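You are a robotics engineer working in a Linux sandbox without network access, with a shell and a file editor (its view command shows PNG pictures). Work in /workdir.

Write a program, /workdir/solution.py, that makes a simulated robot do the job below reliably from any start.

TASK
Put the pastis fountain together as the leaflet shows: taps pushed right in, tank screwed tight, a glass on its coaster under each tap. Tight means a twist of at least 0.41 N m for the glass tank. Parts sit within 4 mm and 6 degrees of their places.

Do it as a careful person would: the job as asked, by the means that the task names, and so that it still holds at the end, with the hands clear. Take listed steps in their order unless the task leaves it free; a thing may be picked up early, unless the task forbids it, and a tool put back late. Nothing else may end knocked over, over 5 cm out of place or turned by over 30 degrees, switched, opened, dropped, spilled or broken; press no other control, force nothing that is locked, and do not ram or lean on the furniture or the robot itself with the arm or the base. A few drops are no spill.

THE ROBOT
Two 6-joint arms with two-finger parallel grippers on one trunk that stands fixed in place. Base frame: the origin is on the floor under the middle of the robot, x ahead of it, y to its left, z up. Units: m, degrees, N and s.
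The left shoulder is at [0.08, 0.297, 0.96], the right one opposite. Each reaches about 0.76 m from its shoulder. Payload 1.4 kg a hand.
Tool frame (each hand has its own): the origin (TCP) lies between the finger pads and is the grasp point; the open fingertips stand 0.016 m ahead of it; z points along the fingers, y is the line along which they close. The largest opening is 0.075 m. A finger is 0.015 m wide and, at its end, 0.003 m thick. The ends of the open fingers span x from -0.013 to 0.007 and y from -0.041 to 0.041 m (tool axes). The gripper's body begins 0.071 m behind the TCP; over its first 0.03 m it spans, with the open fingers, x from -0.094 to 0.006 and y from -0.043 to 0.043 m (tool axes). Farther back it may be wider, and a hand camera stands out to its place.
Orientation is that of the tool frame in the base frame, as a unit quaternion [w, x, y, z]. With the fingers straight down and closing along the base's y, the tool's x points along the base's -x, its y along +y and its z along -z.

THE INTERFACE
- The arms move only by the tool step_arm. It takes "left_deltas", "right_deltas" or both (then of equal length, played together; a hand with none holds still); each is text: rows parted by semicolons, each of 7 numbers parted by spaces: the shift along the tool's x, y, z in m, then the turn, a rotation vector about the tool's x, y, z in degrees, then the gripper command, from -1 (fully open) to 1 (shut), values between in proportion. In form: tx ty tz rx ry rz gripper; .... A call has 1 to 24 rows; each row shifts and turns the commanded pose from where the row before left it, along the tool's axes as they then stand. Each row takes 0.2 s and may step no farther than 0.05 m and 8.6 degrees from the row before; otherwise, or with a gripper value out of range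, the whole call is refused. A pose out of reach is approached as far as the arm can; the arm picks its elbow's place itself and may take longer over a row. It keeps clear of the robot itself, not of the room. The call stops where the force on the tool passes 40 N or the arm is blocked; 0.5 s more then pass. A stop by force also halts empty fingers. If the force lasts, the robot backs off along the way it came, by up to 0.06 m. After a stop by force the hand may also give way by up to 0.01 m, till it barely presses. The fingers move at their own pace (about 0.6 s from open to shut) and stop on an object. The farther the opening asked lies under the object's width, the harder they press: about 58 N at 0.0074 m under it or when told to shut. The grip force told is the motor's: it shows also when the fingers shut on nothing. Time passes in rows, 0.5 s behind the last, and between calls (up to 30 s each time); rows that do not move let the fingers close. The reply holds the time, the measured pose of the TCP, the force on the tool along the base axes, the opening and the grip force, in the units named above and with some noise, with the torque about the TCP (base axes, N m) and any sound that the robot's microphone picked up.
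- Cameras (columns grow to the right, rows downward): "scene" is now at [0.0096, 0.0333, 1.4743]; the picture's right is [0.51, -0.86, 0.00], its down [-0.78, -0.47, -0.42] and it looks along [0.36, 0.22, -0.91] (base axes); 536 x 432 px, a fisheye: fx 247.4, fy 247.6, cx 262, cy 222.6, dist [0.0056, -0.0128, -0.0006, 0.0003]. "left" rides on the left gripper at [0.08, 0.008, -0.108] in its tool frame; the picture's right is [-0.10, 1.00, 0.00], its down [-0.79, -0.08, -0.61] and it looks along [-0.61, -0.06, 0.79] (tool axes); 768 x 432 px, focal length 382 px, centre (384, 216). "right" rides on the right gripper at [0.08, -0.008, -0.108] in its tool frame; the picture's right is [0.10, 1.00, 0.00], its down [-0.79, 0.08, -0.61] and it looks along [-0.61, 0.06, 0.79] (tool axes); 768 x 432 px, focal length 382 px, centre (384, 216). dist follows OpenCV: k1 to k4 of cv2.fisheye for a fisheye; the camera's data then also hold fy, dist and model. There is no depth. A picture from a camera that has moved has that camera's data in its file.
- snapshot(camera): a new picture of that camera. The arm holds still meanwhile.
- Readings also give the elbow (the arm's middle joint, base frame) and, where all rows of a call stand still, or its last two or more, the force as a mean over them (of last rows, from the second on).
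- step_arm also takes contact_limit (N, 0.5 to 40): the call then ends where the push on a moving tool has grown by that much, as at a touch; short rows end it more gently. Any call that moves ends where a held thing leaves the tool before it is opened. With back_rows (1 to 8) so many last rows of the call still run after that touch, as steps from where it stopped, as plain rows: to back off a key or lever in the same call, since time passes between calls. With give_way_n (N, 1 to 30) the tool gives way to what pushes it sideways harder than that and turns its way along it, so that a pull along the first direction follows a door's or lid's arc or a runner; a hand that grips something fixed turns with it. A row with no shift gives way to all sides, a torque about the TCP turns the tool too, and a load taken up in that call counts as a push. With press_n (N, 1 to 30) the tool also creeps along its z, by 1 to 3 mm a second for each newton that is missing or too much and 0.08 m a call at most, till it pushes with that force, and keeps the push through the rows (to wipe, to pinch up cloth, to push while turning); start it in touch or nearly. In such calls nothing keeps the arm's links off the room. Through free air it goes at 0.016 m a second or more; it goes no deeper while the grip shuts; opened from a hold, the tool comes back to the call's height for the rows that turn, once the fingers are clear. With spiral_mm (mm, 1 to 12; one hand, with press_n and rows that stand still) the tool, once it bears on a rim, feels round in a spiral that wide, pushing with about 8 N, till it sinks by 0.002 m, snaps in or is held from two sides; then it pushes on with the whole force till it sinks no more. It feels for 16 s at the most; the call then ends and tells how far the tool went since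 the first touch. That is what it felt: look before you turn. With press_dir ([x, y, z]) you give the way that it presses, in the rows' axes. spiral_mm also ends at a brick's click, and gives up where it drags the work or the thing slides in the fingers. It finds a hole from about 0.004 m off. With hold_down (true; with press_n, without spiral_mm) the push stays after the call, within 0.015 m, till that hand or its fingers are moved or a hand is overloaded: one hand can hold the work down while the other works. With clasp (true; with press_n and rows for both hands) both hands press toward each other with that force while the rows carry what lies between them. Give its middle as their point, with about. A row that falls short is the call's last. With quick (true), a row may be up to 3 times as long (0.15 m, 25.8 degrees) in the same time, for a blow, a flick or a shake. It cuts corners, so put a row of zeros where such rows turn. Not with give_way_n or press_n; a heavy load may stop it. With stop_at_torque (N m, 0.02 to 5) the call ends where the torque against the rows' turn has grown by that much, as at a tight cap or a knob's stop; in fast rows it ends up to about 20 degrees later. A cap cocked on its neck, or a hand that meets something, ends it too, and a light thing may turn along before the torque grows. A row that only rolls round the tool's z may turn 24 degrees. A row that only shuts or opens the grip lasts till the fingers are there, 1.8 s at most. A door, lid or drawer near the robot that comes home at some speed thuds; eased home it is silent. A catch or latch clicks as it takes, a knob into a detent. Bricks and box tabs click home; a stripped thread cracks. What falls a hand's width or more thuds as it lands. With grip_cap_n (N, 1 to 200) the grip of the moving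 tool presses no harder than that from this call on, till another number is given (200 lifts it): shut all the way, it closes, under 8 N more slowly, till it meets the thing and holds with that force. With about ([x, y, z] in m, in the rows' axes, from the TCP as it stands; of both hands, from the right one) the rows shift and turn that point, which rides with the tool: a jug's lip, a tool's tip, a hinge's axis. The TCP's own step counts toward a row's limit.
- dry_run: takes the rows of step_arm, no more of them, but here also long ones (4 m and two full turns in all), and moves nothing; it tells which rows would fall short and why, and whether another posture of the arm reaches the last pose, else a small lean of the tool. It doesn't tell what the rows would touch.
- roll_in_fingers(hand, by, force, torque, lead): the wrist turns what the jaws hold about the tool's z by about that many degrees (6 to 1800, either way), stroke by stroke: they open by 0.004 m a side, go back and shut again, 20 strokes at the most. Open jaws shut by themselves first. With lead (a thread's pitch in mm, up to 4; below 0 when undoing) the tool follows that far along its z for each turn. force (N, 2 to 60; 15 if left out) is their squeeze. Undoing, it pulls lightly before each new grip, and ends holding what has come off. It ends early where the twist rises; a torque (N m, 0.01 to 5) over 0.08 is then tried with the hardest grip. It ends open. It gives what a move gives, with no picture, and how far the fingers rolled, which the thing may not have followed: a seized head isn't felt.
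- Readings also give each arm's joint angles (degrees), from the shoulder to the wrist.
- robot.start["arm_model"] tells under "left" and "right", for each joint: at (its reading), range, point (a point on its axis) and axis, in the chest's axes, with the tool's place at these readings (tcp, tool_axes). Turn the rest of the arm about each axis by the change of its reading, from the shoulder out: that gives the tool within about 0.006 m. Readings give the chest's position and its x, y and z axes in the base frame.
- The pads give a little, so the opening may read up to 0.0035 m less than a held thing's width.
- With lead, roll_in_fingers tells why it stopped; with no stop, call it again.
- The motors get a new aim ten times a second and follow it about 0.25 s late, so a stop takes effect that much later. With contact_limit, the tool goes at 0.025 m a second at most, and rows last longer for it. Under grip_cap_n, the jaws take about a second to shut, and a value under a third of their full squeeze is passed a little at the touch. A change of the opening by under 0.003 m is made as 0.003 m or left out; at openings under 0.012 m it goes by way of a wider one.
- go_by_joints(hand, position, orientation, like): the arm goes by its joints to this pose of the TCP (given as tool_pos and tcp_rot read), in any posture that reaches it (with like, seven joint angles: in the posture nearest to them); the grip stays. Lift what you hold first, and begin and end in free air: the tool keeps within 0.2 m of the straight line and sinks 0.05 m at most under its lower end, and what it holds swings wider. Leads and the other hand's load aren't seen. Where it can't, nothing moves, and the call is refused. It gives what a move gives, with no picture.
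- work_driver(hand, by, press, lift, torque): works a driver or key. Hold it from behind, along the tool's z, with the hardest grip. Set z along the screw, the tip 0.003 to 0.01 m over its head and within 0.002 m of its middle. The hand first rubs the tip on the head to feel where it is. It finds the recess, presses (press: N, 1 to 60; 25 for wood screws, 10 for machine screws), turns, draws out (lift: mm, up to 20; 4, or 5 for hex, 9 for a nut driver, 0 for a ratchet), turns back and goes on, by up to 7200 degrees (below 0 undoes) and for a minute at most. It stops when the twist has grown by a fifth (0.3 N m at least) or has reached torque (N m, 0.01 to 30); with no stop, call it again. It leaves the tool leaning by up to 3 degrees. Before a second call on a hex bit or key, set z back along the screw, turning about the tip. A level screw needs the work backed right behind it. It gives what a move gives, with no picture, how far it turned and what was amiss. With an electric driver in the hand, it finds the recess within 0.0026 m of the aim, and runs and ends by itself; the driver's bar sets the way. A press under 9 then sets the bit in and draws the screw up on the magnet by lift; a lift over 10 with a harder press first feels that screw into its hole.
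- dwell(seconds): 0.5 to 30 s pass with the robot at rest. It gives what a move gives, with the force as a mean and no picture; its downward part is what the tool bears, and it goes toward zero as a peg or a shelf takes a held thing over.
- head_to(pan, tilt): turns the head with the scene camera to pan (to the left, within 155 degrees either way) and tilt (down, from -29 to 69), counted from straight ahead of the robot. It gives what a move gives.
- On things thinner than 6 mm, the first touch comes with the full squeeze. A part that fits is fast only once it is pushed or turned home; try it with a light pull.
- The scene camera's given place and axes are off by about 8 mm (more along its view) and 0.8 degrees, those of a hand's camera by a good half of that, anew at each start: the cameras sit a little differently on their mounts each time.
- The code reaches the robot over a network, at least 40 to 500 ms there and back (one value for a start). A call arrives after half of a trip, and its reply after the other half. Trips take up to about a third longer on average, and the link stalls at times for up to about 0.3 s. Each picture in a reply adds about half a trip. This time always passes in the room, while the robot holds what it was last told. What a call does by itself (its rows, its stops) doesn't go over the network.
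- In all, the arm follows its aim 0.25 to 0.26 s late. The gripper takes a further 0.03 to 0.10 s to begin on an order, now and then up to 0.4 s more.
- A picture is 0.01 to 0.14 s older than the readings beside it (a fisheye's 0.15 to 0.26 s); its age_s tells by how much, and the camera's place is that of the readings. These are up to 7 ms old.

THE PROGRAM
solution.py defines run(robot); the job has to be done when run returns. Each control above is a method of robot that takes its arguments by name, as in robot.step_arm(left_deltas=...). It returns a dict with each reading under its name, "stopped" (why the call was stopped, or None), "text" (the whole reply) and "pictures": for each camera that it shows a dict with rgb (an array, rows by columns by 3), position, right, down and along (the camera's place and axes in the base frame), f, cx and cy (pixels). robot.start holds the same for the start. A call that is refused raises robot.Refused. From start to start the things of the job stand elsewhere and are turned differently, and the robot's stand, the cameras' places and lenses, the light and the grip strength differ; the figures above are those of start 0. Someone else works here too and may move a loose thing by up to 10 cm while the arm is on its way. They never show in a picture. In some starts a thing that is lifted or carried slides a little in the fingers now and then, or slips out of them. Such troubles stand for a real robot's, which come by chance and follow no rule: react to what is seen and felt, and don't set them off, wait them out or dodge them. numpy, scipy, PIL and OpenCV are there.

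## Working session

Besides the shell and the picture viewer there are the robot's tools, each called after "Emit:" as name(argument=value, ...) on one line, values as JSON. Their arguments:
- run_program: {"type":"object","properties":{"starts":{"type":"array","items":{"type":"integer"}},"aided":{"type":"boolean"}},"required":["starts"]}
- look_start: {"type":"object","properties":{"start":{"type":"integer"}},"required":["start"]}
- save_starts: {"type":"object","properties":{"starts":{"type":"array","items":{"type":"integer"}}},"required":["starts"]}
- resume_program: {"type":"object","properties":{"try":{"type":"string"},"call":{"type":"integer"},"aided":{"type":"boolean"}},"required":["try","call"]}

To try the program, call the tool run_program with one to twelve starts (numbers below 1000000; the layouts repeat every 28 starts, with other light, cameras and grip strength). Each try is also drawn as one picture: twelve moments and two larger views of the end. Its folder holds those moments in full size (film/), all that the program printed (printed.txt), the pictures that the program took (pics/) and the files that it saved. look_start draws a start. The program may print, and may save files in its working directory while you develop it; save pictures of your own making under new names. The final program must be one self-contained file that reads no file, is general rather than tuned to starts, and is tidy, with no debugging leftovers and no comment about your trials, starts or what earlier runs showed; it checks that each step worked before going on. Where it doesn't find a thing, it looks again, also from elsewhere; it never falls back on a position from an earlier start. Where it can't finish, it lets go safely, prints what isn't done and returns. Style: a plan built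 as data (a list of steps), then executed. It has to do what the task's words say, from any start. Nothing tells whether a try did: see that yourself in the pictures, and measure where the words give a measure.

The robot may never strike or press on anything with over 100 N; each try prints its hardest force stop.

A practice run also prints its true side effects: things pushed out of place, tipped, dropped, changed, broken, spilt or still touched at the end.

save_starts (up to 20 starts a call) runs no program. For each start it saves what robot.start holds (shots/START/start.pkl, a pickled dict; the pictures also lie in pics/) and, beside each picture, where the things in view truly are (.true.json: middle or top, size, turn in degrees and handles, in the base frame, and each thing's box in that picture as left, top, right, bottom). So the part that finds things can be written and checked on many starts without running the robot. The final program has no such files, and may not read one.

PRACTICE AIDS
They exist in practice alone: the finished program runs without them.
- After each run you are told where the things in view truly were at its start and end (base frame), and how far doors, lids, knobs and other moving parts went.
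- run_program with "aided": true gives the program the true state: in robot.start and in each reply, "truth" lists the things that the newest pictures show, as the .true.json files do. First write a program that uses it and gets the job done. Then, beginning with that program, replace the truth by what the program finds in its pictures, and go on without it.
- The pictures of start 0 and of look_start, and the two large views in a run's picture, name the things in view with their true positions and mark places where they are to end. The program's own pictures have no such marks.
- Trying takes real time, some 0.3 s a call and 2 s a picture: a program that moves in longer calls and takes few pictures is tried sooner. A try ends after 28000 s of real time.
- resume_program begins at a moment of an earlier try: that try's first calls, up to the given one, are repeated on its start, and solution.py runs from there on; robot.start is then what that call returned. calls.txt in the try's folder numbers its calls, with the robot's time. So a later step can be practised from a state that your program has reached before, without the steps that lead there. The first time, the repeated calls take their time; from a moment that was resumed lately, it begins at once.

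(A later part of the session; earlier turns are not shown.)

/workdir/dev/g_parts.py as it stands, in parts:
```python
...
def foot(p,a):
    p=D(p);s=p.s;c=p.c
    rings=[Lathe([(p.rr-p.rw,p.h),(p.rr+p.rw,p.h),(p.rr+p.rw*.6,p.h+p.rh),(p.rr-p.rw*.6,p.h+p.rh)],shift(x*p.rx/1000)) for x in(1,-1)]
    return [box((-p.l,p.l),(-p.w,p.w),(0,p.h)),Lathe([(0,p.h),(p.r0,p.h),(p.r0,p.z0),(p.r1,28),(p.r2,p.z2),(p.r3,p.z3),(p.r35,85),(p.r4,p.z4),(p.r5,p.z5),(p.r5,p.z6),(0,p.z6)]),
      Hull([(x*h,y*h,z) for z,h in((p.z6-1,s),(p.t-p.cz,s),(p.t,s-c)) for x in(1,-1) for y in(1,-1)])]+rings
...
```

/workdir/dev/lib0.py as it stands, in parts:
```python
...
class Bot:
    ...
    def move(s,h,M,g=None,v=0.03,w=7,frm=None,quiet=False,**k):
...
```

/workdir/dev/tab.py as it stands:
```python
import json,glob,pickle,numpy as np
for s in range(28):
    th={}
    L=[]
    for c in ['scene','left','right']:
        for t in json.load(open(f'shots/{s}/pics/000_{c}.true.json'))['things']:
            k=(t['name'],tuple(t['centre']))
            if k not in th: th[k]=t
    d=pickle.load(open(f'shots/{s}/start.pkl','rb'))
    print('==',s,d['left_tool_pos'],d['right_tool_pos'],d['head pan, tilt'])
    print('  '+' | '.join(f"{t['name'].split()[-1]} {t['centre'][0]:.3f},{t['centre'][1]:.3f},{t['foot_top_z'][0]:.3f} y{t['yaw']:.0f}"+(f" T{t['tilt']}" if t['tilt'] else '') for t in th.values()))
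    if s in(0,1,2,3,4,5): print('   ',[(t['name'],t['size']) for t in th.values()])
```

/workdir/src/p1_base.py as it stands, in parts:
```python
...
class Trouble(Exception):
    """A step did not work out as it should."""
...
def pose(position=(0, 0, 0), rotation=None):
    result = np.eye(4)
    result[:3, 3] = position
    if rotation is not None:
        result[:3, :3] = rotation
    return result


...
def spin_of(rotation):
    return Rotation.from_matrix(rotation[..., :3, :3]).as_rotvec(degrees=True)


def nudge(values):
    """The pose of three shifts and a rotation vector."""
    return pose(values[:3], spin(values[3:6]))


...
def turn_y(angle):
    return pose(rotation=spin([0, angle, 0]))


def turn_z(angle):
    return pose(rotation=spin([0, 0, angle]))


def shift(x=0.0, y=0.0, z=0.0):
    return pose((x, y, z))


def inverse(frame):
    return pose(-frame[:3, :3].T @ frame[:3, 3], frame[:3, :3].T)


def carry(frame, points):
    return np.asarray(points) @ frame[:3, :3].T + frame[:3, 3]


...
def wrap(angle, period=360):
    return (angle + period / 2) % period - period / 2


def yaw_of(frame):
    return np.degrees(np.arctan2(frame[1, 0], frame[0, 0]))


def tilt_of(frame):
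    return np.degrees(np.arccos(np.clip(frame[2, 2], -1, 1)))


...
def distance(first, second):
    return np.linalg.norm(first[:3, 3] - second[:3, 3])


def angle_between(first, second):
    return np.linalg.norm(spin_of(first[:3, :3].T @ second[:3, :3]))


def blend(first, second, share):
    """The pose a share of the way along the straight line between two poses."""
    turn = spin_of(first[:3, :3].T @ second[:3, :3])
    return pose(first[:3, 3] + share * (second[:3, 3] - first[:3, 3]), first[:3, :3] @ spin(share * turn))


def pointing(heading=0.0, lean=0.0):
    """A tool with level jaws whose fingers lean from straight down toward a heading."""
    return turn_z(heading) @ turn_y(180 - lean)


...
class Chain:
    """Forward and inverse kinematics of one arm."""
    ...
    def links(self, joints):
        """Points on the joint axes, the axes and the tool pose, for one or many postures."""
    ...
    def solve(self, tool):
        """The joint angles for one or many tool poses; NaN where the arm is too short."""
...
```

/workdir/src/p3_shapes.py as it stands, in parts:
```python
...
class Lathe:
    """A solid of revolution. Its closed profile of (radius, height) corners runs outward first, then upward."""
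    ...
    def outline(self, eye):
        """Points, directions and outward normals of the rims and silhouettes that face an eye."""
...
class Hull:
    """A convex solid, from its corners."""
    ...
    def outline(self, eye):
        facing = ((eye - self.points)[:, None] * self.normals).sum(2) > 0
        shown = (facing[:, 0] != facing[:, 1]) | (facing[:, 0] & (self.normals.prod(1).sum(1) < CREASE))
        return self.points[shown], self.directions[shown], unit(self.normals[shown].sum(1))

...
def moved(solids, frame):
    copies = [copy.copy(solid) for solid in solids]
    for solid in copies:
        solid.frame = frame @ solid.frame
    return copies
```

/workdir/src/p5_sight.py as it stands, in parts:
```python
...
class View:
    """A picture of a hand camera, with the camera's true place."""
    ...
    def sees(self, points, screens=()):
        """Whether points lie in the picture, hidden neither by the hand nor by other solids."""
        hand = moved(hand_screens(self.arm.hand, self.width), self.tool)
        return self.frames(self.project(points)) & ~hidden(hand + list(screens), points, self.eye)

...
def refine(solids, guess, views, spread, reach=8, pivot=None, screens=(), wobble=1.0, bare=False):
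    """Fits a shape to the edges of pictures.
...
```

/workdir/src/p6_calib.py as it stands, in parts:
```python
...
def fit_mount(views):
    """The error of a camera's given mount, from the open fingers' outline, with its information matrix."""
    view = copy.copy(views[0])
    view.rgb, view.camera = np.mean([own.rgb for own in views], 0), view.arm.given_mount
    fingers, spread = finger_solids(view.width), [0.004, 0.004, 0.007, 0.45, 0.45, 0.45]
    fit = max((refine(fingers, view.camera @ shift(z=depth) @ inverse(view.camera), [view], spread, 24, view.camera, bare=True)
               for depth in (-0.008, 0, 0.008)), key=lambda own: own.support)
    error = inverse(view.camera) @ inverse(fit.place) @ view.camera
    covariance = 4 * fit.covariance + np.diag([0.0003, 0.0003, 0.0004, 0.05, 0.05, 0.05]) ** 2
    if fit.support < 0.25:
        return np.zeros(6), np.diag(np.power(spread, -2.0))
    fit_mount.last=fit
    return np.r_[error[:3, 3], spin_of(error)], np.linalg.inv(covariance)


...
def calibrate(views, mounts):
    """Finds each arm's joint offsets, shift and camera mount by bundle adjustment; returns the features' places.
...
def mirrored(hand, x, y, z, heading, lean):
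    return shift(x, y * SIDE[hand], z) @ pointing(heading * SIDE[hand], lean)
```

```bash
cd /workdir && cat > src/p4_parts.py <<'E'


# ---------------------------------------------------------------- the shapes of the hand and the parts

# a finger's corners in the tool frame; y counts outward from half the opening
BLADE = [(6.5, -0.8, 12.2), (6.5, 2, 12.2), (-5.9, 0.1, 13.7), (-5.9, 2, 13.7), (8.6, 2.2, -56), (6, 14, -56),
         (-67.9, 3.4, -56), (-67.9, 9.4, -56), (-21.6, 0.3, -4), (-21.6, 3.3, -4)]
WEDGE = [(7.4, 4.9, -11), (6.4, 2.4, -11), (-26, 3.9, -11), (7.7, 23.2, -56), (7.7, 4, -56), (-58, 14.5, -56),
         (-58, 6, -56)]


@functools.lru_cache(64)
def finger_solids(width):
    return [Hull(np.array(corners) * [1, side, 1] + [0, side * width * 500, 0])
            for corners in (BLADE, WEDGE) for side in (1, -1)]


@functools.lru_cache(64)
def hand_screens(hand, width):
    """Solids a little larger than what the hand hides from its camera."""
    half = width * 500
    grown = [Hull([np.add(corner, step) * [1, side, 1] + [0, side * half, 0] for corner in corners
                   for step in ((0.7, 0.7, 0.7), (-0.7, -0.7, 0.7))]) for corners in (BLADE, WEDGE) for side in (1, -1)]
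    roots = [box((-90, 9), (side * (half + 1), side * (half + 26)), (-75, -55)) for side in (1, -1)]
    return grown + roots + [box((-90, 9), (SIDE[hand] * (half - 37), SIDE[hand] * (half + 26)), (-90, -62))]


@functools.lru_cache(64)
def hand_balls(width):
    """Balls (x, y, z, radius) in the tool frame that fill the fingers, the gripper and its camera."""
    chains = [((5, 1.5, 13), (-4.5, 1.5, 13), 1.6, 1.6, 3), ((4.7, 2, 7), (4.5, 3, -11), 2, 3, 4),
              ((-8.5, 2, 8), (-25, 3, -11), 2, 3, 5), ((3.5, 4.5, -18), (-2, 13, -53), 4.5, 11, 5),
              ((-29, 4, -18), (-56, 11, -52), 4, 9, 6), ((-4, 2.5, -3), (-27, 12, -50), 2.5, 10, 6),
              ((-3, 14, -62), (-84, 14, -62), 12, 11, 6)]
    finger = np.vstack([np.linspace((*start, first), (*end, last), count) for start, end, first, last, count in chains])
    balls = [(finger + [0, width * 500, 0, 0]) * [1, side, 1, 1] for side in (1, -1)]
    balls.append([(x, y, -82, 18) for x in np.linspace(-79, -9, 4) for y in np.linspace(-29, 29, 4)])
    balls.append([(-44, 0, -115, 33), (-44, 0, -140, 33), (-44, 0, -166, 40), (-80, 0, -105, 18)])
    balls.append([(84, 0, -113, 24), (58, 0, -120, 12), (35, 0, -124, 12), (10, 0, -128, 12)])
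    return np.vstack(balls) / 1000


def squares(*levels):
    """The corners of a square bar along z, from (height, half width) pairs."""
    return [(x * half, y * half, z) for z, half in levels for x in (1, -1) for y in (1, -1)]


class Kind:
    """A kind of part. Its frame has z up; period is the turn about z after which it looks the same (0: any)."""

    def __init__(self, name, solids, mass, period=0, stand=(), rest=0.0):
        self.name, self.solids, self.mass, self.period = name, solids, mass, period
        self.stand, self.rest = list(stand), rest  # what it lies on at first, and how high above the board that is
        eyes = np.vstack([np.eye(3), -np.eye(3)]) + 0.3
        points = np.vstack([outline(solids, eye)[0] for eye in eyes])
        self.points = points[np.unique(np.floor(points / 0.007), axis=0, return_index=True)[1]]
        self.middle = (points.min(0) + points.max(0)) / 2
        self.radius = np.linalg.norm(points - self.middle, axis=1).max()


ALONG_X = turn_y(90)
FOOT = Kind("foot", [
    box((-118, 118), (-51.7, 51.7), (0, 16)),
    Lathe([(0, 16), (26.8, 16), (26.8, 19.5), (14.9, 28), (7.7, 39.3), (0, 39.3)]),
    Lathe([(0, 38), (7.4, 38), (12.8, 56.8), (8.7, 85), (6.6, 111), (0, 111)]),
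    Lathe([(0, 110), (6.2, 110), (12.8, 117.6), (12.8, 122), (0, 122)]),
    Hull(squares((121, 6), (136.6, 6), (139, 4.3))),
    *(Lathe([(31.9, 16), (34.1, 16), (34.1, 18), (31.9, 18)], shift(x)) for x in (-0.072, 0.072))], 1.3, 180)
COASTER = Kind("coaster", [Lathe([(0, 0), (29, 0), (29, 14), (26, 14), (24.2, 4), (0, 4)])], 0.03)
GLASS = Kind("glass", [
    Lathe([(0, 0), (21, 0), (28, 74), (0, 74)], clear=True), Lathe([(26.9, 62), (27.1, 62), (27.4, 67), (27.2, 67)]),
    Lathe([(0, 9.8), (19.3, 9.8), (0, 9.9)], clear=True)], 0.1)
BLOCK = Kind("block", [
    box((-27.8, 27.8), (-13.8, 13.8), (0, 24)),
    Lathe([(0, 23), (15.5, 23), (15.5, 27), (8.8, 27), (8.8, 37.5), (7.1, 40), (0, 40)]),
    *(box((27 * side, 27.82 * side), (-4.4, 4.4), (7.6, 16.4)) for side in (1, -1))], 0.2, 180)
TAP = Kind("tap", [
    Hull(squares((-17, 2.8), (-15.4, 4.5), (0.5, 4.5)), ALONG_X),
    Lathe([(0, 0), (8, 0), (8, 3.2), (4.7, 3.2), (4.7, 37), (0, 37)], ALONG_X),
    Lathe([(0, -6), (7.8, -6), (8.5, 9.3), (2.9, 11.3), (2.9, 15), (0, 15)], shift(0.02)),
    Hull([(20 + x * (2.8 - cut[0]), y * (12.9 - cut[1]), 20.7 + z * (6.4 - cut[2])) for cut in 1.2 - 1.2 * np.eye(3)
          for x, y, z in itertools.product((1, -1), repeat=3)]),
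    rod(3.5, 36, 43, ALONG_X), rod(3.5, -16.4, -0.5, shift(0.044))], 0.04, 360,
    [box((-15.7, -2), (4.9, 8.8), (-22, 3.5)), box((-15.7, -2), (-8.8, -4.9), (-22, 3.5)),
     box((30.2, 35), (-8.5, 8.5), (-22, -4.9))], 0.022)
SEAL = Kind("seal", [Lathe([(10.1, 0), (18.3, 0), (18.3, 5), (10.1, 5)])], 0.005, 0,
            [Lathe([(0, -10), (14, -10), (14, 0), (8, 0), (8, 6), (0, 6)])], 0.01)
TANK = Kind("tank", [
    Lathe([(0, 0), (17, 0), (17, 12), (20.3, 15), (0, 15)]),
    Lathe([(0, 11), (18, 11), (31.5, 20), (40.2, 30), (45.7, 42), (46.8, 52), (43.7, 63), (34.8, 74), (28.4, 85), (0, 85)],
          clear=True),
    Lathe([(26.2, 85), (28.4, 85), (28.4, 100), (26.2, 100)])], 0.25)
SIEVE = Kind("sieve", [Lathe([(0, 0), (22, 0), (24.7, 4.5), (24.7, 29), (28.5, 29), (28.5, 43), (26.5, 43), (25, 40.5),
                              (25, 32), (21.5, 32), (21.5, 3), (0, 3)])], 0.05)
LID = Kind("lid", [
    Lathe([(0, 0), (23.4, 0), (23.4, 6.5), (29.5, 6.5), (29.5, 9.5), (15, 17), (3, 21), (0, 21)]),
    Lathe([(0, 20), (3, 20), (3, 26.7), (8.3, 26.7), (8.3, 37.7), (3.9, 42), (0, 42)])], 0.04)
BOARD = Kind("board", [box((-165, 165), (-440, 440), (-12, 0))], 0, 180)
E
cat > src/p2_rig.py <<'E'


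# ---------------------------------------------------------------- moving the arms and taking pictures

FULL_OPENING = 0.075
FRICTION = np.array([0.22, 0.62, 0.58, 0.44, 0.40, 0.38])  # how far each joint trails its aim, degrees
BREAKAWAY = np.array([0.13, 0.8, 0.5, 0.3, 0.28, 0.3])  # the lead that gets a joint moving again, degrees
STIFFNESS = np.array([1.4, 1.4, 1.4, 0.175, 0.175, 0.175])  # N m for each degree that a joint is off its aim


class Arm:
    """One arm: its readings, its calibration and the aim that its motors were last given."""

    def __init__(self, hand, start):
        self.hand = hand
        self.told = Chain(hand, start["chest position"])  # the arm as its readings tell it
        self.chain = Chain(hand, start["chest position"])  # the arm as it truly is
        self.read(start)
        self.aim = self.told.tool(self.joints)
        self.sag = np.zeros(6)  # the part of aim minus reading that is neither friction nor load
        self.grip, self.load = -1.0, None
        self.mount = self.given_mount = inverse(self.aim) @ given_camera(start["pictures"][hand])

    def read(self, reply):
        joints = np.delete(reply[self.hand + "_joint angles"], 2)
        jacobian = self.told.jacobian(joints)[:3] * np.radians(1)
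        miss = np.array(reply[self.hand + "_tool_pos"]) - self.told.tool(joints)[:3, 3]
        self.joints = joints + jacobian.T @ np.linalg.solve(jacobian @ jacobian.T + 4e-6 * np.eye(3), miss)
        self.width = reply[self.hand + "_gripper_width"]
        self.squeeze = reply[self.hand + "_finger_force"]
        self.force = np.array(reply[self.hand + "_force"])
        self.torque = np.array(reply[self.hand + "_wrist_torque"])

    @property
    def tool(self):
        return self.chain.tool(self.joints)

    @property
    def lag(self):
        return self.told.solve(self.aim) - self.joints

    def lead_for(self, joints, force=(0, 0, 0), torque=(0, 0, 0), point=None):
        """How far the aims must lead the joints for the tool to exert a force and a torque at a point."""
        return self.chain.jacobian(joints, point).T @ np.r_[force, torque] / STIFFNESS

    def bearing(self, joints):
        """The lead that bears the weight of the thing in the hand."""
        if self.load is None:
            return np.zeros(6)
        kind = self.load.kind
        return self.lead_for(joints, 9.81 * kind.mass * UP, point=carry(self.chain.tool(joints) @ self.load.hold, kind.middle))

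    def rows(self, postures):
        """Rows of step_arm that take the aim through joint postures; the aim is moved along."""
        rows = []
        for goal in self.told.tool(np.array(postures)):
            count = int(max(distance(self.aim, goal) / 0.049, angle_between(self.aim, goal) / 8.4)) + 1
            for aim in [blend(self.aim, goal, (index + 1) / count) for index in range(count - 1)] + [goal]:
                step = inverse(self.aim) @ aim
                rows.append(" ".join(f"{value:.6f}" for value in (*step[:3, 3], *spin_of(step), self.grip)))
                self.aim = aim
        return rows


def given_camera(picture):
    axes = np.array([picture["right"], picture["down"], picture["along"]]).T
    return pose(picture["position"], Rotation.from_matrix(axes).as_matrix())


def leeway(joints):
    """Degrees left to the nearest joint limit in one or many postures."""
    return np.nan_to_num(np.minimum(joints - JOINT_LOW, JOINT_HIGH - joints).min(-1), nan=-99)


def eased(count):
    """Shares of a way for its rows, shorter at both ends so that the arm does not swing."""
    steps = np.minimum(np.minimum(np.arange(count) + 1, (count - np.arange(count)) * 0.7), 2.0)
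    return np.cumsum(steps) / steps.sum()


class Rig:
    """The robot, moved in true (calibrated) poses."""

    def __init__(self, robot):
        self.robot = robot
        self.arms = {hand: Arm(hand, robot.start) for hand in HANDS}
        self.reply = robot.start

    def call(self, name, **arguments):
        try:
            self.reply = getattr(self.robot, name)(**arguments)
        except self.robot.Refused as refusal:
            raise Trouble(f"{name} was refused: {refusal}") from refusal
        if "left_joint angles" in self.reply:
            for arm in self.arms.values():
                arm.read(self.reply)
        return self.reply

    def send(self, aims, **options):
        """Runs the motors' aims through joint postures, given by arm. Returns why it stopped, or None."""
        rows = {arm: arm.rows(path) for arm, path in aims.items()}
        count = max(map(len, rows.values()))
        for arm, own in rows.items():
            own += [f"0 0 0 0 0 0 {arm.grip:.6f}"] * (count - len(own))
        for part in np.array_split(np.arange(count), -(-count // 24)):
            deltas = {arm.hand + "_deltas": ";".join(own[index] for index in part) for arm, own in rows.items()}
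            stopped = self.call("step_arm", **deltas, **options)["stopped"]
            if stopped:
                for arm in rows:
                    arm.aim = arm.told.tool(arm.joints + arm.sag)
                return stopped
        return None

    def follow(self, arm, postures, free=True, **options):
        """Takes the joints through postures, leading each by its friction. In free air the sag is learnt."""
        anchor, way, aims = arm.joints, np.zeros(6), []
        lead = np.clip(arm.lag - arm.bearing(anchor) - arm.sag, -FRICTION, FRICTION)
        for posture in postures:
            moving = abs(posture - anchor) > 0.04
            way = np.where(moving, np.sign(posture - anchor), way)
            anchor, lead = np.where(moving, posture, anchor), np.where(moving, way * FRICTION, lead)
            aims.append(posture + lead + arm.sag + arm.bearing(posture))
        stopped = self.send({arm: np.clip(aims, JOINT_LOW - [0, 0, 6, 0, 0, 0], JOINT_HIGH)}, **options)
        if free and not stopped:
            self.learn(arm, np.where(way != 0, postures[-1] - arm.joints, 0))
        return stopped

    @staticmethod
    def learn(arm, miss):
        arm.sag = arm.sag + 0.35 * miss + 0.6 * (miss - np.clip(miss, -0.3, 0.3))

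    def line(self, arm, goal, step=0.02, turn=6.0, **options):
        """Moves the tool straight to a pose."""
        start = arm.tool
        length = max(distance(start, goal) / step, angle_between(start, goal) / turn)
        postures = arm.chain.solve(np.array([blend(start, goal, share) for share in eased(int(length + 1.9))]))
        if leeway(postures).min() < -3:
            raise Trouble(f"the {arm.hand} hand cannot reach along its way")
        return self.follow(arm, postures, **options)

    def settle(self, arm, goal, tolerance=0.0006, point=(0, 0, 0), tries=6):
        """Corrects the tool's pose in free air until a point of it (in tool axes) is where it should be."""
        for _ in range(tries):
            tool = arm.tool
            miss = np.r_[carry(goal, point) - carry(tool, point), np.radians(spin_of(goal @ inverse(tool))) * 0.04]
            if np.linalg.norm(miss) < tolerance:
                return
            jacobian = arm.chain.jacobian(arm.joints, carry(tool, point)) * np.radians(np.repeat([1, 0.04], 3))[:, None]
            reluctance = np.diag(np.array([0.3, 1.6, 0.6, 0.25, 0.2, 0.1]) / 1000) ** 2
            step = np.linalg.solve(jacobian.T @ jacobian + reluctance, jacobian.T @ miss)
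            posture = arm.joints + step
            aim = posture + arm.sag + arm.bearing(posture) + BREAKAWAY * np.tanh(step / 0.12)
            if self.send({arm: [np.clip(aim, JOINT_LOW - [0, 0, 6, 0, 0, 0], JOINT_HIGH)]}):
                return
            self.learn(arm, posture - arm.joints)

    def fingers(self, arm, opening, force=200):
        arm.grip = float(np.clip(1 - 2 * opening / FULL_OPENING, -1, 1))
        return self.send({arm: [arm.told.solve(arm.aim)]}, grip_cap_n=force)

    def picture(self, arm):
        return View(arm, self.call("snapshot", camera=arm.hand)["pictures"][arm.hand])
E
cat > src/p7_room.py <<'E'


# ---------------------------------------------------------------- what stands where, and ways between it

class Thing:
    """A part and what is known of its place. While it is held, hold is its pose in the tool's frame."""

    def __init__(self, kind, place, on_stand=False):
        self.kind, self.place, self.on_stand = kind, place, on_stand
        self.hold = None

    @property
    def shape(self):
        return self.kind.solids + self.kind.stand * self.on_stand

    @property
    def solids(self):
        return moved(self.shape, self.place)


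def arm_balls(arm, postures, width, load=None):
    """Centres (by posture) and radii of balls that fill the hand, the forearm and a load (kind, hold)."""
    points, _, tools = arm.chain.links(postures)
    balls = hand_balls(round(width, 3))
    if load:
        balls = np.vstack([balls, np.insert(carry(load[1], load[0].points), 3, 0, axis=1)])
    centres = balls[:, :3] @ tools[:, :3, :3].transpose(0, 2, 1) + tools[:, None, :3, 3]
    shares = np.linspace(0, 1, 7)[:, None]
    forearm = points[:, None, 2] * (1 - shares) + points[:, None, 3] * shares
    return np.concatenate([centres, forearm, points[:, 4:5]], 1), np.r_[balls[:, 3], np.full(8, 0.045)]


class Room:
    """The things on the table, for planning the arms' ways."""

    def __init__(self, arms):
        self.arms, self.things, self.board = arms, [], None

    def clearance(self, arm, postures, width, load=None, skip=(), others=None):
        """The least gap (up to 3 cm) between an arm and its surroundings, for each posture."""
        postures = np.atleast_2d(postures)
        result = np.full(len(postures), -1.0)
        usable = leeway(postures) > -3
        if not usable.any():
            return result
        centres, radii = arm_balls(arm, postures[usable], width, load)
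        local = carry(inverse(self.board.place), centres)
        gaps = np.minimum(self.board.kind.solids[0].gap(local), local[..., 2] + 0.012)
        gaps = np.minimum(gaps, np.maximum(0.21 - local[..., 0] + 0.25 * local[..., 2], local[..., 2] - 0.27))
        gaps[:, :-8] = np.minimum(gaps[:, :-8], centres[:, :-8, 0] - 0.17)
        gaps = np.minimum(gaps - radii, 0.03)
        radii = np.broadcast_to(radii, gaps.shape)
        for thing in self.things if others is None else others:
            if thing.hold is None and thing not in skip:
                reach = np.linalg.norm(centres - carry(thing.place, thing.kind.middle), axis=2) - radii
                near = reach < thing.kind.radius + 0.03
                if near.any():
                    gaps[near] = np.minimum(gaps[near], gap(thing.solids, centres[near]) - radii[near])
        other = self.arms[OTHER[arm.hand]]
        if other not in skip:
            places, sizes = arm_balls(other, other.joints[None], other.width)
            near = np.linalg.norm(centres - places[0, :-8].mean(0), axis=2) < 0.35
            apart = np.linalg.norm(centres[near][:, None] - places[0], axis=2) - sizes
            gaps[near] = np.minimum(gaps[near], apart.min(1) - radii[near])
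        result[usable] = gaps.min(1)
        return result

    def way(self, arm, goal, skip=()):
        """Postures from where the arm stands to a goal posture, clear of everything."""
        load = arm.load and (arm.load.kind, arm.load.hold)
        ends = np.array([arm.joints, goal])
        room = np.minimum(self.clearance(arm, ends, arm.width, load, skip) - 0.002, 0.012)
        random, tools = np.random.default_rng(0), arm.chain.tool(ends)
        routes = [ends]
        for index in range(400):
            height = random.uniform(0.01, min(0.04 + index / 500, 0.3))
            aside = random.normal(size=2) * min(index / 2000, 0.08)
            turn = nudge(np.r_[0, 0, 0, random.normal(size=3) * min(index / 10, 15)])
            vias = [shift(*aside, max(height + tools[:, 2, 3].min() - own[2, 3], 0)) @ own @ turn
                    for own in (blend(*tools, share) for share in [(0.5,), (0.1, 0.9), (0, 0.7), (0.3, 1)][index % 4])]
            routes.append(np.vstack([ends[:1], arm.chain.solve(np.array(vias)), ends[1:]]))
        routes = [route for route in routes if leeway(route[1:-1]).min(initial=9) > 2]
        for route in sorted(routes, key=lambda own: strides(arm, own).sum()):
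            postures = spread_over(arm, route, np.linspace(0, 1, int(strides(arm, route).sum() * 4) + 3))
            travelled = np.linspace(0, strides(arm, route).sum(), len(postures)) * 0.003
            needed = np.minimum(np.minimum(room[0] + travelled, room[1] + travelled[::-1]), 0.012)
            if all((self.clearance(arm, postures[part], arm.width, load, skip) >= needed[part]).all()
                   for part in (slice(3, None, 6), slice(None))):
                return spread_over(arm, route, eased(int(strides(arm, route).sum() + 2.5)))
        raise Trouble(f"there is no clear way for the {arm.hand} arm")


def strides(arm, route):
    """The length of each leg of a route, in rows of a brisk move."""
    shifts = np.linalg.norm(np.diff(arm.chain.tool(route)[:, :3, 3], axis=0), axis=1)
    return np.maximum(shifts / 0.028, np.linalg.norm(np.diff(route, axis=0), axis=1) / 7.5) + 1e-6


def spread_over(arm, route, shares):
    marks = np.r_[0, np.cumsum(strides(arm, route))]
    return np.array([np.interp(shares * marks[-1], marks, column) for column in route.T]).T
E
python - <<'E'
s=open('/workdir/src/p6_calib.py').read()
s=s.replace("    fit_mount.last=fit\n","")
open('/workdir/src/p6_calib.py','w').write(s)
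E
python dev/tab.py | grep -v '^    ' | sed 's/,0.742//g; s/ | /|/g' | awk 'NR%2==0' | python -c "
import sys,re
for i,l in enumerate(sys.stdin):
    print(i,'|'.join(re.sub(r' y-?\d+','',p) if p.split()[0] not in('foot','block') else p for p in l.strip().replace('0.','.').split('|') if p.split()[0] not in('tap','seal')).replace('coaster','c').replace('glass','g').replace('sieve','s').replace('board','B'))"
```

```text
0 foot .497,.157 y-63|c .436,.332|c .459,-.039|g .535,.341|g .543,-.023|block .511,.451 y-11|s .593,-.142|lid .554,-.256|tank .536,.570|B .554,.160,.730
1 foot .534,.138 y-90|c .427,.350|c .420,-.009|g .532,.351|g .533,-.044|block .440,.448 y-171|s .523,-.322,.725 T20|lid .426,-.281|tank .573,.500|B .549,.138,.730
2 foot .502,.175 y-90|c .360,.265|c .392,.032|g .548,.376|g .479,-.025|s .503,-.283,.725 T22|lid .380,-.236|tank .544,.480|B .517,.175,.730
3 foot .461,.017 y-1|c .349,.241,.726 T26|c .347,-.138,.729 T23|g .502,.207|g .544,-.107|block .401,.451 y99|s .334,-.240,.726 T23|lid .551,-.279|tank .526,.386|B .517,.025,.730
4 foot .502,.121 y-1|c .355,.297|c .354,-.006|g .512,.292|g .502,-.007|block .465,.606 y-38|lid .336,-.264,.726 T23|tank .507,.485|B .517,.175,.730
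5 foot .499,.036 y155|c .293,.128,.727 T20|c .315,-.071|g .452,.207|g .468,-.144|block .346,.244 y-84|s .431,-.394|lid .494,-.288|tank .457,.335|B .467,.025,.730
6 foot .480,.113 y-2|c .343,.372,.725 T20|c .402,-.050|g .520,.301|g .545,-.066|block .440,.555 y56|s .522,-.252|lid .407,-.297|tank .491,.456
7 foot .499,.202 y110|c .311,.340|c .310,.016|g .482,.389|g .490,-.028|block .328,.249 y-2|s .436,-.258|lid .334,-.277,.721 T29|tank .481,.501|B .467,.175,.730
8 foot .539,.086 y-89|c .426,.250|c .434,.027|g .578,.294|g .595,-.093|block .479,.368 y-111|s .544,-.368,.723 T28|lid .449,-.301|tank .571,.478|B .554,.087,.730
9 foot .570,.055 y-81|c .435,.159|c .394,-.009,.725 T22|g .567,.237|g .552,-.136|block .428,.290 y38|s .579,-.381,.723 T25|lid .409,-.106|tank .589,.405
10 foot .528,.138 y102|c .399,.395|c .383,-.054|g .502,.307|g .502,-.057|block .361,.222 y24|s .448,-.296|lid .340,-.252,.726 T28|tank .530,.448|B .517,.125,.730
11 foot .489,.133 y-29|c .446,.289|c .404,-.078|g .560,.311|g .589,-.066|block .445,.384 y-90|s .545,-.270|lid .466,-.322|tank .580,.444|B .562,.115,.730
12 foot .587,.033 y1|c .422,.354|c .393,-.032,.727 T20|g .552,.257|g .547,-.085|block .427,.492 y157|s .506,-.350|lid .417,-.298|tank .599,.420|B .567,.075,.730
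13 foot .572,.232 y164|c .406,.368|c .397,.060,.724 T26|g .560,.421|g .562,.103|block .388,.196,.730 y41 T20|lid .428,-.243|tank .548,.603|B .564,.187,.730
14 foot .578,.033 y18|c .419,.188|c .389,-.095|g .506,-.133|block .436,.360 y-148|s .468,-.346|lid .584,-.237|tank .542,.376|B .550,.066,.730
15 foot .597,.071 y95|c .433,.258|c .389,-.110,.726 T21|g .556,.306|g .576,-.128|block .465,.086 y93|s .568,-.319|lid .450,-.350|tank .574,.475|B .563,.066,.730
16 foot .414,.232 y178|c .326,.346|c .308,.028|g .452,.357|g .475,-.019|block .308,.600 y125|s .454,-.235|lid .322,-.228|tank .472,.528|B .467,.175,.730
17 foot .495,.115 y-2|c .422,.345|c .415,-.005|g .515,.301|g .533,.006|block .395,.493 y175|lid .423,-.265,.726 T27|tank .529,.441|B .547,.188,.730
18 foot .491,.030 y103|c .369,.088|c .357,-.062|g .529,.231|g .496,-.172|block .382,.469,.730 y-128 T21|s .519,-.354|lid .379,-.159|tank .395,.281|B .502,.019,.730
19 foot .524,.126 y-172|c .404,.252|c .423,.007|g .586,.235|g .543,-.110|block .520,.482 y-30|s .544,-.341|lid .413,-.302|tank .574,.344
20 foot .592,.116 y151|c .434,.346|c .397,.012,.726 T23|g .552,.307|g .552,-.057|block .409,.223 y-92|lid .419,-.309|tank .566,.528|B .567,.125,.730
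21 foot .493,.013 y-91|c .353,.147|c .373,-.132|g .496,.205|g .520,-.164|block .481,.429 y-30|s .532,-.344|lid .391,-.406|tank .504,.323|B .508,.013,.730
22 foot .550,.150 y-175|c .459,.299|c .450,.010|g .593,.355|g .628,-.078|block .484,.437 y-90|s .571,-.287,.721 T30|lid .449,-.231|tank .581,.501
23 foot .502,.025 y-90|c .380,.102|c .345,-.056,.728 T22|g .544,.202|g .502,-.157|block .462,.462 y-78|s .542,-.383|lid .425,-.178|tank .507,.335|B .517,.025,.730
24 foot .508,.194 y7|c .404,.316|c .361,.058|g .515,.413|g .501,.068|block .398,.406 y111|s .501,-.192|lid .347,-.273,.727 T26|tank .505,.515|B .512,.179,.730
25 foot .498,.054 y-151|c .307,.128|c .330,-.113|g .484,.211|g .501,-.202|block .363,.477,.730 y143 T21|s .445,-.434,.723 T21|lid .290,-.364,.722 T29|tank .490,.350|B .467,.025,.730
26 foot .494,.178 y-90|c .394,.353|c .359,.034|g .515,-.018|block .355,.289 y-10|s .533,-.136|lid .516,-.243|tank .516,.579|B .509,.178,.730
27 foot .537,.235 y-115|c .354,.425|c .351,.063|g .519,.413|g .497,.033|block .385,.186 y-135|s .380,-.235|lid .531,-.098|tank .487,.524|B .502,.188,.730
```

```bash
cd /workdir && mkdir -p dev/ck && cat > dev/harness.py <<'E'
"""Development harness: loads src as module 'sol', logs calls, saves and restores checkpoints."""
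import sys,glob,pickle,os,time,types,traceback,io
import numpy as np
sol=types.ModuleType('sol');sys.modules['sol']=sol
SRC=os.environ.get('SRC','/workdir/src')
for _f in sorted(glob.glob(SRC+'/p*.py')): exec(compile(open(_f).read(),_f,'exec'),sol.__dict__)
np.set_printoptions(precision=2,suppress=True,linewidth=170)
def key(r): return '%.2f_'%r.get('clock',-1)+'_'.join('%.1f'%x for h in('left','right') for x in r.get(h+'_joint angles',[]))
class Logged:
    def __init__(s,robot):
        s._r=robot;s.start=robot.start;s.Refused=robot.Refused;s.log=[('start',{},robot.start)];s.base=0;s.truth=robot.start.get('truth');s.last=robot.start
    def __getattr__(s,n):
        if n.startswith('__'): raise AttributeError(n)
        def f(**k):
            r=getattr(s._r,n)(**k);s.log.append((n,k,{**r,'pictures':{c:{**p,'rgb':None if not s.keep else p['rgb']} for c,p in r['pictures'].items()}}));s.truth=r.get('truth') or s.truth;s.last=r;return r
        return f
    keep=False
    @property
    def n(s): return s.base+len(s.log)-1
    def save(s): pickle.dump(s.log,open('log.pkl','wb'))
def dump(obj,f,r=None):
    class P(pickle.Pickler):
        def persistent_id(s,o):
            if isinstance(o,sol.Kind): return o.name.upper()
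            if isinstance(o,Logged): return 'robot'
    P(open(f,'wb')).dump(obj)
def undump(f,r=None):
    class U(pickle.Unpickler):
        def persistent_load(s,i): return r if i=='robot' else getattr(sol,i)
    return U(open(f,'rb')).load()
def checkpoint(r,state,name=''):
    if 'left_joint angles' not in r.last: r.dwell(seconds=.5)
    dump((r.n,state),'/workdir/dev/ck/'+key(r.last)+'.pkl');print('CHECKPOINT',name,'call',r.n)
def restore(r):
    f='/workdir/dev/ck/'+key(r.start)+'.pkl'
    if r.start.get('clock') and os.path.exists(f):
        r.base,state=undump(f,r);return state
E
cat > dev/x1.py <<'E'
from harness import *
globals().update({k:v for k,v in sol.__dict__.items() if not k.startswith('__')})
NAMES={'fountain foot':FOOT,'blue coaster':COASTER,'pastis glass':GLASS,'tap block':BLOCK,'little tap':TAP,'rubber seal':SEAL,'ice sieve':SIEVE,'fountain lid':LID,'glass tank':TANK,'yellow parts board':BOARD}
def from_truth(t):
    k=NAMES[t['name']]
    if k is BOARD: return shift(*t['centre'][:2],.742)@turn_z(t['yaw']+90)
    return shift(*t['centre'])@turn_z(t['yaw'])@shift(*-k.middle)
def setup(r):
    st=restore(r)
    if st: return st
    rig=Rig(r);views=[];T={}
    rig.line(rig.arms['right'],mirrored('right',*PARKED),.03)
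    for h,a in rig.arms.items():
        for s in SURVEY:
            rig.line(a,mirrored(h,*s),.03);views.append(rig.picture(a));views[-1].index=r.n
            for t in r.truth or []: T[(t['name'],tuple(t['centre']))]=t
        rig.line(a,mirrored(h,*PARKED),.03)
    places=calibrate(views,{h:fit_mount([v for v in views if v.arm.hand==h]) for h in HANDS})
    dump((views,list(T.values()),places),'survey.pkl')
    room=Room(rig.arms)
    for t in T.values():
        k=NAMES[t['name']];th=Thing(k,from_truth(t),bool(k.stand));U=sorted([v for v in views if v.sees(np.array([t['centre']]))[0]],key=lambda v:np.linalg.norm(v.eye-t['centre']))[:8]
        f=refine(th.shape,th.place,U if k is not BOARD else views[::2],[.004]*3+[1+t['tilt']/2]*2+[1],14 if t['tilt'] else 10,wobble=.5);print(k.name,len(U),'%.2f'%f.support,(f.place-th.place)[:3,3]*1000,'tilt %.1f'%tilt_of(f.place));th.place=f.place
        if k is BOARD: room.board=th
        else: room.things.append(th)
    checkpoint(r,(rig,room),'survey');return rig,room
def helpers(rig,room):
    def go(a,M,skip=()):
        s=rig.follow(a,room.way(a,a.chain.solve(M),skip))
        if s: print('STOP',s)
    def err(a,M): return np.r_[(a.tool-M)[:3,3]*1000,spin_of(a.tool@inverse(M))]
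    def show(a,tag,M=None): print(rig.robot.n,tag,'p',a.tool[:3,3]*1000 if M is None else err(a,M),'lag',a.lag,'F',a.force,'T',a.torque,'w %.1f %.0fN'%(a.width*1000,a.squeeze),rig.reply.get('stopped') or '',rig.reply.get('sound') or '')
    def get(k,i=0): return sorted([t for t in room.things if t.kind is k],key=lambda t:t.place[0,3])[i]
    def tru(k):
        for t in rig.robot.truth or []:
            if NAMES.get(t['name']) is k: print('   truth',k.name,t['centre'],t['yaw'],t['tilt'])
    return go,err,show,get,tru
def wrapped(f):
    def run(robot):
        r=Logged(robot)
        try: f(r)
        except Exception: traceback.print_exc(file=sys.stdout)
        finally: r.save()
    return run
E
cat > solution.py <<'E'
import sys;sys.path.insert(0,'/workdir/dev')
from x1 import *
@wrapped
def run(r):
    rig,room=setup(r);go,err,show,get,tru=helpers(rig,room);a=rig.arms['left'];foot=get(FOOT);zb=room.board.place[2,3]
    print('board z',zb,'foot z',foot.place[2,3])
    rig.fingers(a,0)
    for lean in (0,35):
        M=shift(.41,.25,zb+.024)@pointing(0,lean);go(a,shift(z=.03)@M);rig.line(a,M);rig.settle(a,M);show(a,'settled',M)
        q0=a.told.solve(a.aim)
        for k in range(1,8):
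            M2=shift(z=-.003*k)@M;rig.line(a,M2,free=False);show(a,'down%d'%k,shift(.41,.25,zb)@pointing(0,lean))
        for F in (5,10,15,20):
            q=a.joints.copy();rig.send({a:[q+a.sag+a.lead_for(q,-F*UP)]*3});show(a,'F%d'%F,shift(.41,.25,zb)@pointing(0,lean))
        rig.line(a,shift(z=.03)@M,free=False)
    rig.fingers(a,.04)
    G=foot.place@shift(z=.136);G=pose(G[:3,3])@pointing(wrap(yaw_of(foot.place),90),20);print('leeway',leeway(a.chain.solve(G)))
    go(a,shift(z=.04)@G);rig.line(a,G);rig.settle(a,G);show(a,'at peg',G);rig.fingers(a,0);show(a,'shut',G)
    checkpoint(r,(rig,room),'peg')
    for k in range(1,8):
        rig.line(a,shift(z=.005*k)@G,free=False);show(a,'lift%d'%k,G)
    rig.picture(a);tru(FOOT)
    H=shift(-.03,.06,.035)@pose(G[:3,3])@pointing(wrap(yaw_of(foot.place),90)-45,20)
    rig.line(a,H,.01,3,free=False);show(a,'moved',H);rig.picture(a);tru(FOOT)
    rig.line(a,shift(z=-.035)@H,.005,free=False);show(a,'down',shift(z=-.035)@H);rig.fingers(a,.04);rig.line(a,shift(z=.03)@a.tool);rig.picture(a);tru(FOOT)
E
```

```text
(no output)
```

Emit:
run_program(starts=[23], aided=true)

```text
start 23: the program ran to its end; ended at 74 s after 51 calls; force stops 0; side effects: none; picture: runs/009_start23/film.png
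truly, at the start (base frame, m): fountain foot middle [0.502, 0.025, 0.811], turned -90.0 degrees; blue coaster middle [0.38, 0.102, 0.749], turned -75.0 degrees; blue coaster middle [0.345, -0.056, 0.747], turned 171.0 degrees; pastis glass middle [0.544, 0.202, 0.779], turned 41.0 degrees; pastis glass middle [0.502, -0.157, 0.779], turned -90.0 degrees; tap block middle [0.462, 0.462, 0.762], turned -78.0 degrees; little tap middle [0.402, -0.26, 0.771], turned -90.0 degrees; little tap middle [0.482, -0.26, 0.771], turned -90.0 degrees; rubber seal middle [0.402, 0.385, 0.754], turned -90.0 degrees; ice sieve middle [0.542, -0.383, 0.763], turned -36.0 degrees; fountain lid middle [0.425, -0.178, 0.763], turned 73.0 degrees; glass tank middle [0.507, 0.335, 0.792], turned -90.0 degrees; yellow parts board middle [0.517, 0.025, 0.749], turned -90.0 degrees
truly, at the end (base frame, m): fountain foot middle [0.502, 0.025, 0.811], turned -90.0 degrees; blue coaster middle [0.38, 0.102, 0.749], turned -75.0 degrees; blue coaster middle [0.345, -0.056, 0.747], turned 171.0 degrees; pastis glass middle [0.544, 0.202, 0.779], turned 41.0 degrees; pastis glass middle [0.502, -0.157, 0.779], turned -90.0 degrees; tap block middle [0.462, 0.462, 0.762], turned -78.0 degrees; little tap middle [0.402, -0.26, 0.771], turned -90.0 degrees; little tap middle [0.482, -0.26, 0.771], turned -90.0 degrees; rubber seal middle [0.402, 0.385, 0.754], turned -90.0 degrees; ice sieve middle [0.542, -0.383, 0.763], turned -36.0 degrees; fountain lid middle [0.425, -0.178, 0.763], turned 73.0 degrees; glass tank middle [0.507, 0.335, 0.792], turned -90.0 degrees
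foot 8 0.55 [-1.26  2.37  1.01] tilt 0.7
coaster 8 0.60 [-1.07  2.9   2.31] tilt 0.5
coaster 6 0.72 [0.01 3.3  1.93] tilt 20.9
glass 8 0.38 [-1.2   2.    0.48] tilt 0.8
glass 8 0.45 [-2.42  2.13  0.41] tilt 0.8
block 3 0.47 [ 1.34  3.37 -0.38] tilt 1.4
tap 7 0.43 [-3.62  2.91  2.29] tilt 1.0
tap 8 0.47 [-2.85  1.89  0.47] tilt 0.9
seal 5 0.60 [-0.6   3.07  2.23] tilt 1.1
sieve 8 0.54 [-2.89  1.73  0.05] tilt 0.5
lid 8 0.65 [-2.86  2.75  1.49] tilt 0.5
tank 8 0.52 [-0.83  2.65  0.78] tilt 0.8
board 8 0.57 [-1.29  3.21 -1.25] tilt 0.9
Traceback (most recent call last):
  File "/workdir/dev/x1.py", line 41, in run
    try: f(r)
         ~^^^
  File "solution.py", line 5, in run
    rig,room=setup(r);go,err,show,get,tru=helpers(rig,room);a=rig.arms['left'];foot=get(FOOT);zb=room.board.place[2,3]
             ~~~~~^^^
  File "/workdir/dev/x1.py", line 22, in setup
    k=NAMES[t['name']];th=Thing(k,from_truth(t),bool(k.stand));U=sorted([v for v in views if v.sees(np.array([t['centre']]))[0]],key=lambda v:np.linalg.norm(v.eye-t['centre']))[:8]
      ~~~~~^^^^^^^^^^^
KeyError: 'pastis fountain leaflet'
```

```bash
cd /workdir && sed -i "s/for t in r.truth or \[\]: T\[/for t in [t for t in r.truth or [] if t['name'] in NAMES]: T[/" dev/x1.py
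```

```text
(no output)
```

Emit:
run_program(starts=[23], aided=true)

```text
start 23: the program ran to its end; ended at 159 s after 113 calls; force stops 0; side effects: none; picture: runs/010_start23/film.png
truly, at the start (base frame, m): fountain foot middle [0.502, 0.025, 0.811], turned -90.0 degrees; blue coaster middle [0.38, 0.102, 0.749], turned -75.0 degrees; blue coaster middle [0.345, -0.056, 0.747], turned 171.0 degrees; pastis glass middle [0.544, 0.202, 0.779], turned 41.0 degrees; pastis glass middle [0.502, -0.157, 0.779], turned -90.0 degrees; tap block middle [0.462, 0.462, 0.762], turned -78.0 degrees; little tap middle [0.402, -0.26, 0.771], turned -90.0 degrees; little tap middle [0.482, -0.26, 0.771], turned -90.0 degrees; rubber seal middle [0.402, 0.385, 0.754], turned -90.0 degrees; ice sieve middle [0.542, -0.383, 0.763], turned -36.0 degrees; fountain lid middle [0.425, -0.178, 0.763], turned 73.0 degrees; glass tank middle [0.507, 0.335, 0.792], turned -90.0 degrees; yellow parts board middle [0.517, 0.025, 0.749], turned -90.0 degrees
truly, at the end (base frame, m): fountain foot middle [0.452, 0.07, 0.811], turned -124.0 degrees; blue coaster middle [0.378, 0.104, 0.749], turned -72.0 degrees; blue coaster middle [0.344, -0.056, 0.746], turned 170.0 degrees; pastis glass middle [0.544, 0.202, 0.779], turned 41.0 degrees; pastis glass middle [0.502, -0.157, 0.779], turned -90.0 degrees; little tap middle [0.402, -0.26, 0.771], turned -90.0 degrees; little tap middle [0.482, -0.26, 0.771], turned -90.0 degrees; ice sieve middle [0.542, -0.383, 0.763], turned -36.0 degrees; fountain lid middle [0.425, -0.178, 0.763], turned 73.0 degrees; glass tank middle [0.507, 0.335, 0.792], turned -90.0 degrees; yellow parts board middle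 [0.517, 0.025, 0.749], turned -90.0 degrees; pastis fountain leaflet middle [0.823, -0.028, 0.863], turned -94.0 degrees
p [ 9.63 -1.11 17.7  -0.38 -2.7   0.08] lag [-0.07  2.89 -0.71  0.98 -0.51  0.61] F [-5.4  1.  12.5] T [ 0.08 -0.01 -0.02] w 0.0 43N  
85 F5 p [ 9.54 -1.3  17.77 -0.37 -2.56  0.05] lag [ 0.08  1.21  0.94  2.9  -0.24  0.2 ] F [ 0.4 -0.8  6.1] T [ 0.04  0.04 -0.02] w 0.0 44N  
86 F10 p [ 8.69 -0.58 17.4  -0.28 -2.34  0.05] lag [ 0.19  2.48  1.61  6.11 -0.48  0.29] F [0.8 0.6 8.1] T [ 0.02 -0.04 -0.02] w 0.0 44N  
87 F15 p [ 6.47 -1.5  16.36 -0.21 -1.96 -0.04] lag [-0.11  3.71  2.32  9.14 -0.82  0.09] F [ 1.1  0.1 13.8] T [ 0.06 -0.08 -0.04] w 0.0 44N  
88 F20 p [ 3.16 -0.71 14.33 -0.1  -1.42 -0.02] lag [ 0.13  4.86  2.9  12.24 -1.01  0.2 ] F [-1.1  1.  19.8] T [-0.04 -0.15 -0.04] w 0.0 44N  
leeway 20.960268367893576
98 at peg p [-0.89 -0.33 -1.79  0.15  0.32 -0.02] lag [ 0.15 -0.42  0.93 -0.1   0.28  0.24] F [ 6.4 -4.4  0.8] T [ 0.03  0.03 -0.05] w 40.0 0N  
99 shut p [-1.18 -0.63 -2.35  0.12  0.46 -0.06] lag [ 0.14 -0.55  1.07 -0.2   0.38  0.24] F [-0.2  2.2 -0.8] T [-0.25 -0.02 -0.02] w 25.5 57N  
CHECKPOINT peg call 99
100 lift1 p [ 0.33  1.38 -1.8   0.09  0.38  0.21] lag [ 0.09 -1.34 -0.5   0.81  0.56 -0.29] F [-1.1  0.1 -2.7] T [ 0.06 -0.05  0.06] w 25.5 57N  
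101 lift2 p [-0.98 -0.78 -1.35  0.2   0.52 -0.07] lag [ 0.25 -1.48 -1.26  1.53  0.55 -0.29] F [ 4.8 -2.9 -3.3] T [-0.29 -0.03 -0.09] w 25.5 57N  
102 lift3 p [ 0.28  0.77 -0.94  0.39  0.88  0.15] lag [ 0.04 -2.16 -0.97  1.52  0.58 -0.29] F [ 2.6 -0.6 -7.6] T [-0.08 -0.04  0.1 ] w 25.5 57N  
103 lift4 p [-0.76 -0.94 -1.23  0.65  1.3  -0.06] lag [ 0.26 -2.84 -0.81  1.55  0.58 -0.3 ] F [ -7.5   5.9 -11. ] T [-0.23 -0.12 -0.07] w 25.5 57N  
104 lift5 p [ 0.4   0.18 -0.81  0.95  1.79  0.21] lag [-0.01 -4.08  0.59  0.79  0.56 -0.4 ] F [ -5.    3.3 -11. ] T [-0.2  -0.09 -0.03] w 25.5 57N  
105 lift6 p [-0.74 -0.86 -0.16  1.06  1.99  0.04] lag [ 0.27 -3.83 -0.87  1.77  0.58 -0.39] F [ 4.1 -2.6 -8.5] T [-0.17  0.02 -0.02] w 25.5 57N  
106 lift7 p [-0.37  0.36  0.02  1.09  2.19  0.18] lag [-0.01 -3.29 -3.02  3.19  0.66 -0.39] F [ 5.  -3.2 -9.6] T [-0.19 -0.03 -0.02] w 25.5 57N  
   truth foot [0.501, 0.025, 0.812] -90.0 0
108 moved p [-18.7  -10.73 -35.55   0.4    5.17  -1.94] lag [-1.57 -4.27 -0.66  0.67  1.7  -0.36] F [ 4.4 -6.7 -8.5] T [ 0.19 -0.05 -0.1 ] w 25.2 57N  
   truth foot [0.452, 0.07, 0.811] -124.0 0
110 down p [-18.73 -10.49  -1.69  -0.96   3.05  -1.74] lag [-1.45 -0.56  0.62 -2.66  2.7  -0.56] F [ 1.7 -5.5  2.7] T [ 0.02  0.05 -0.11] w 25.2 57N  
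   truth foot [0.452, 0.07, 0.811] -124.0 0
```

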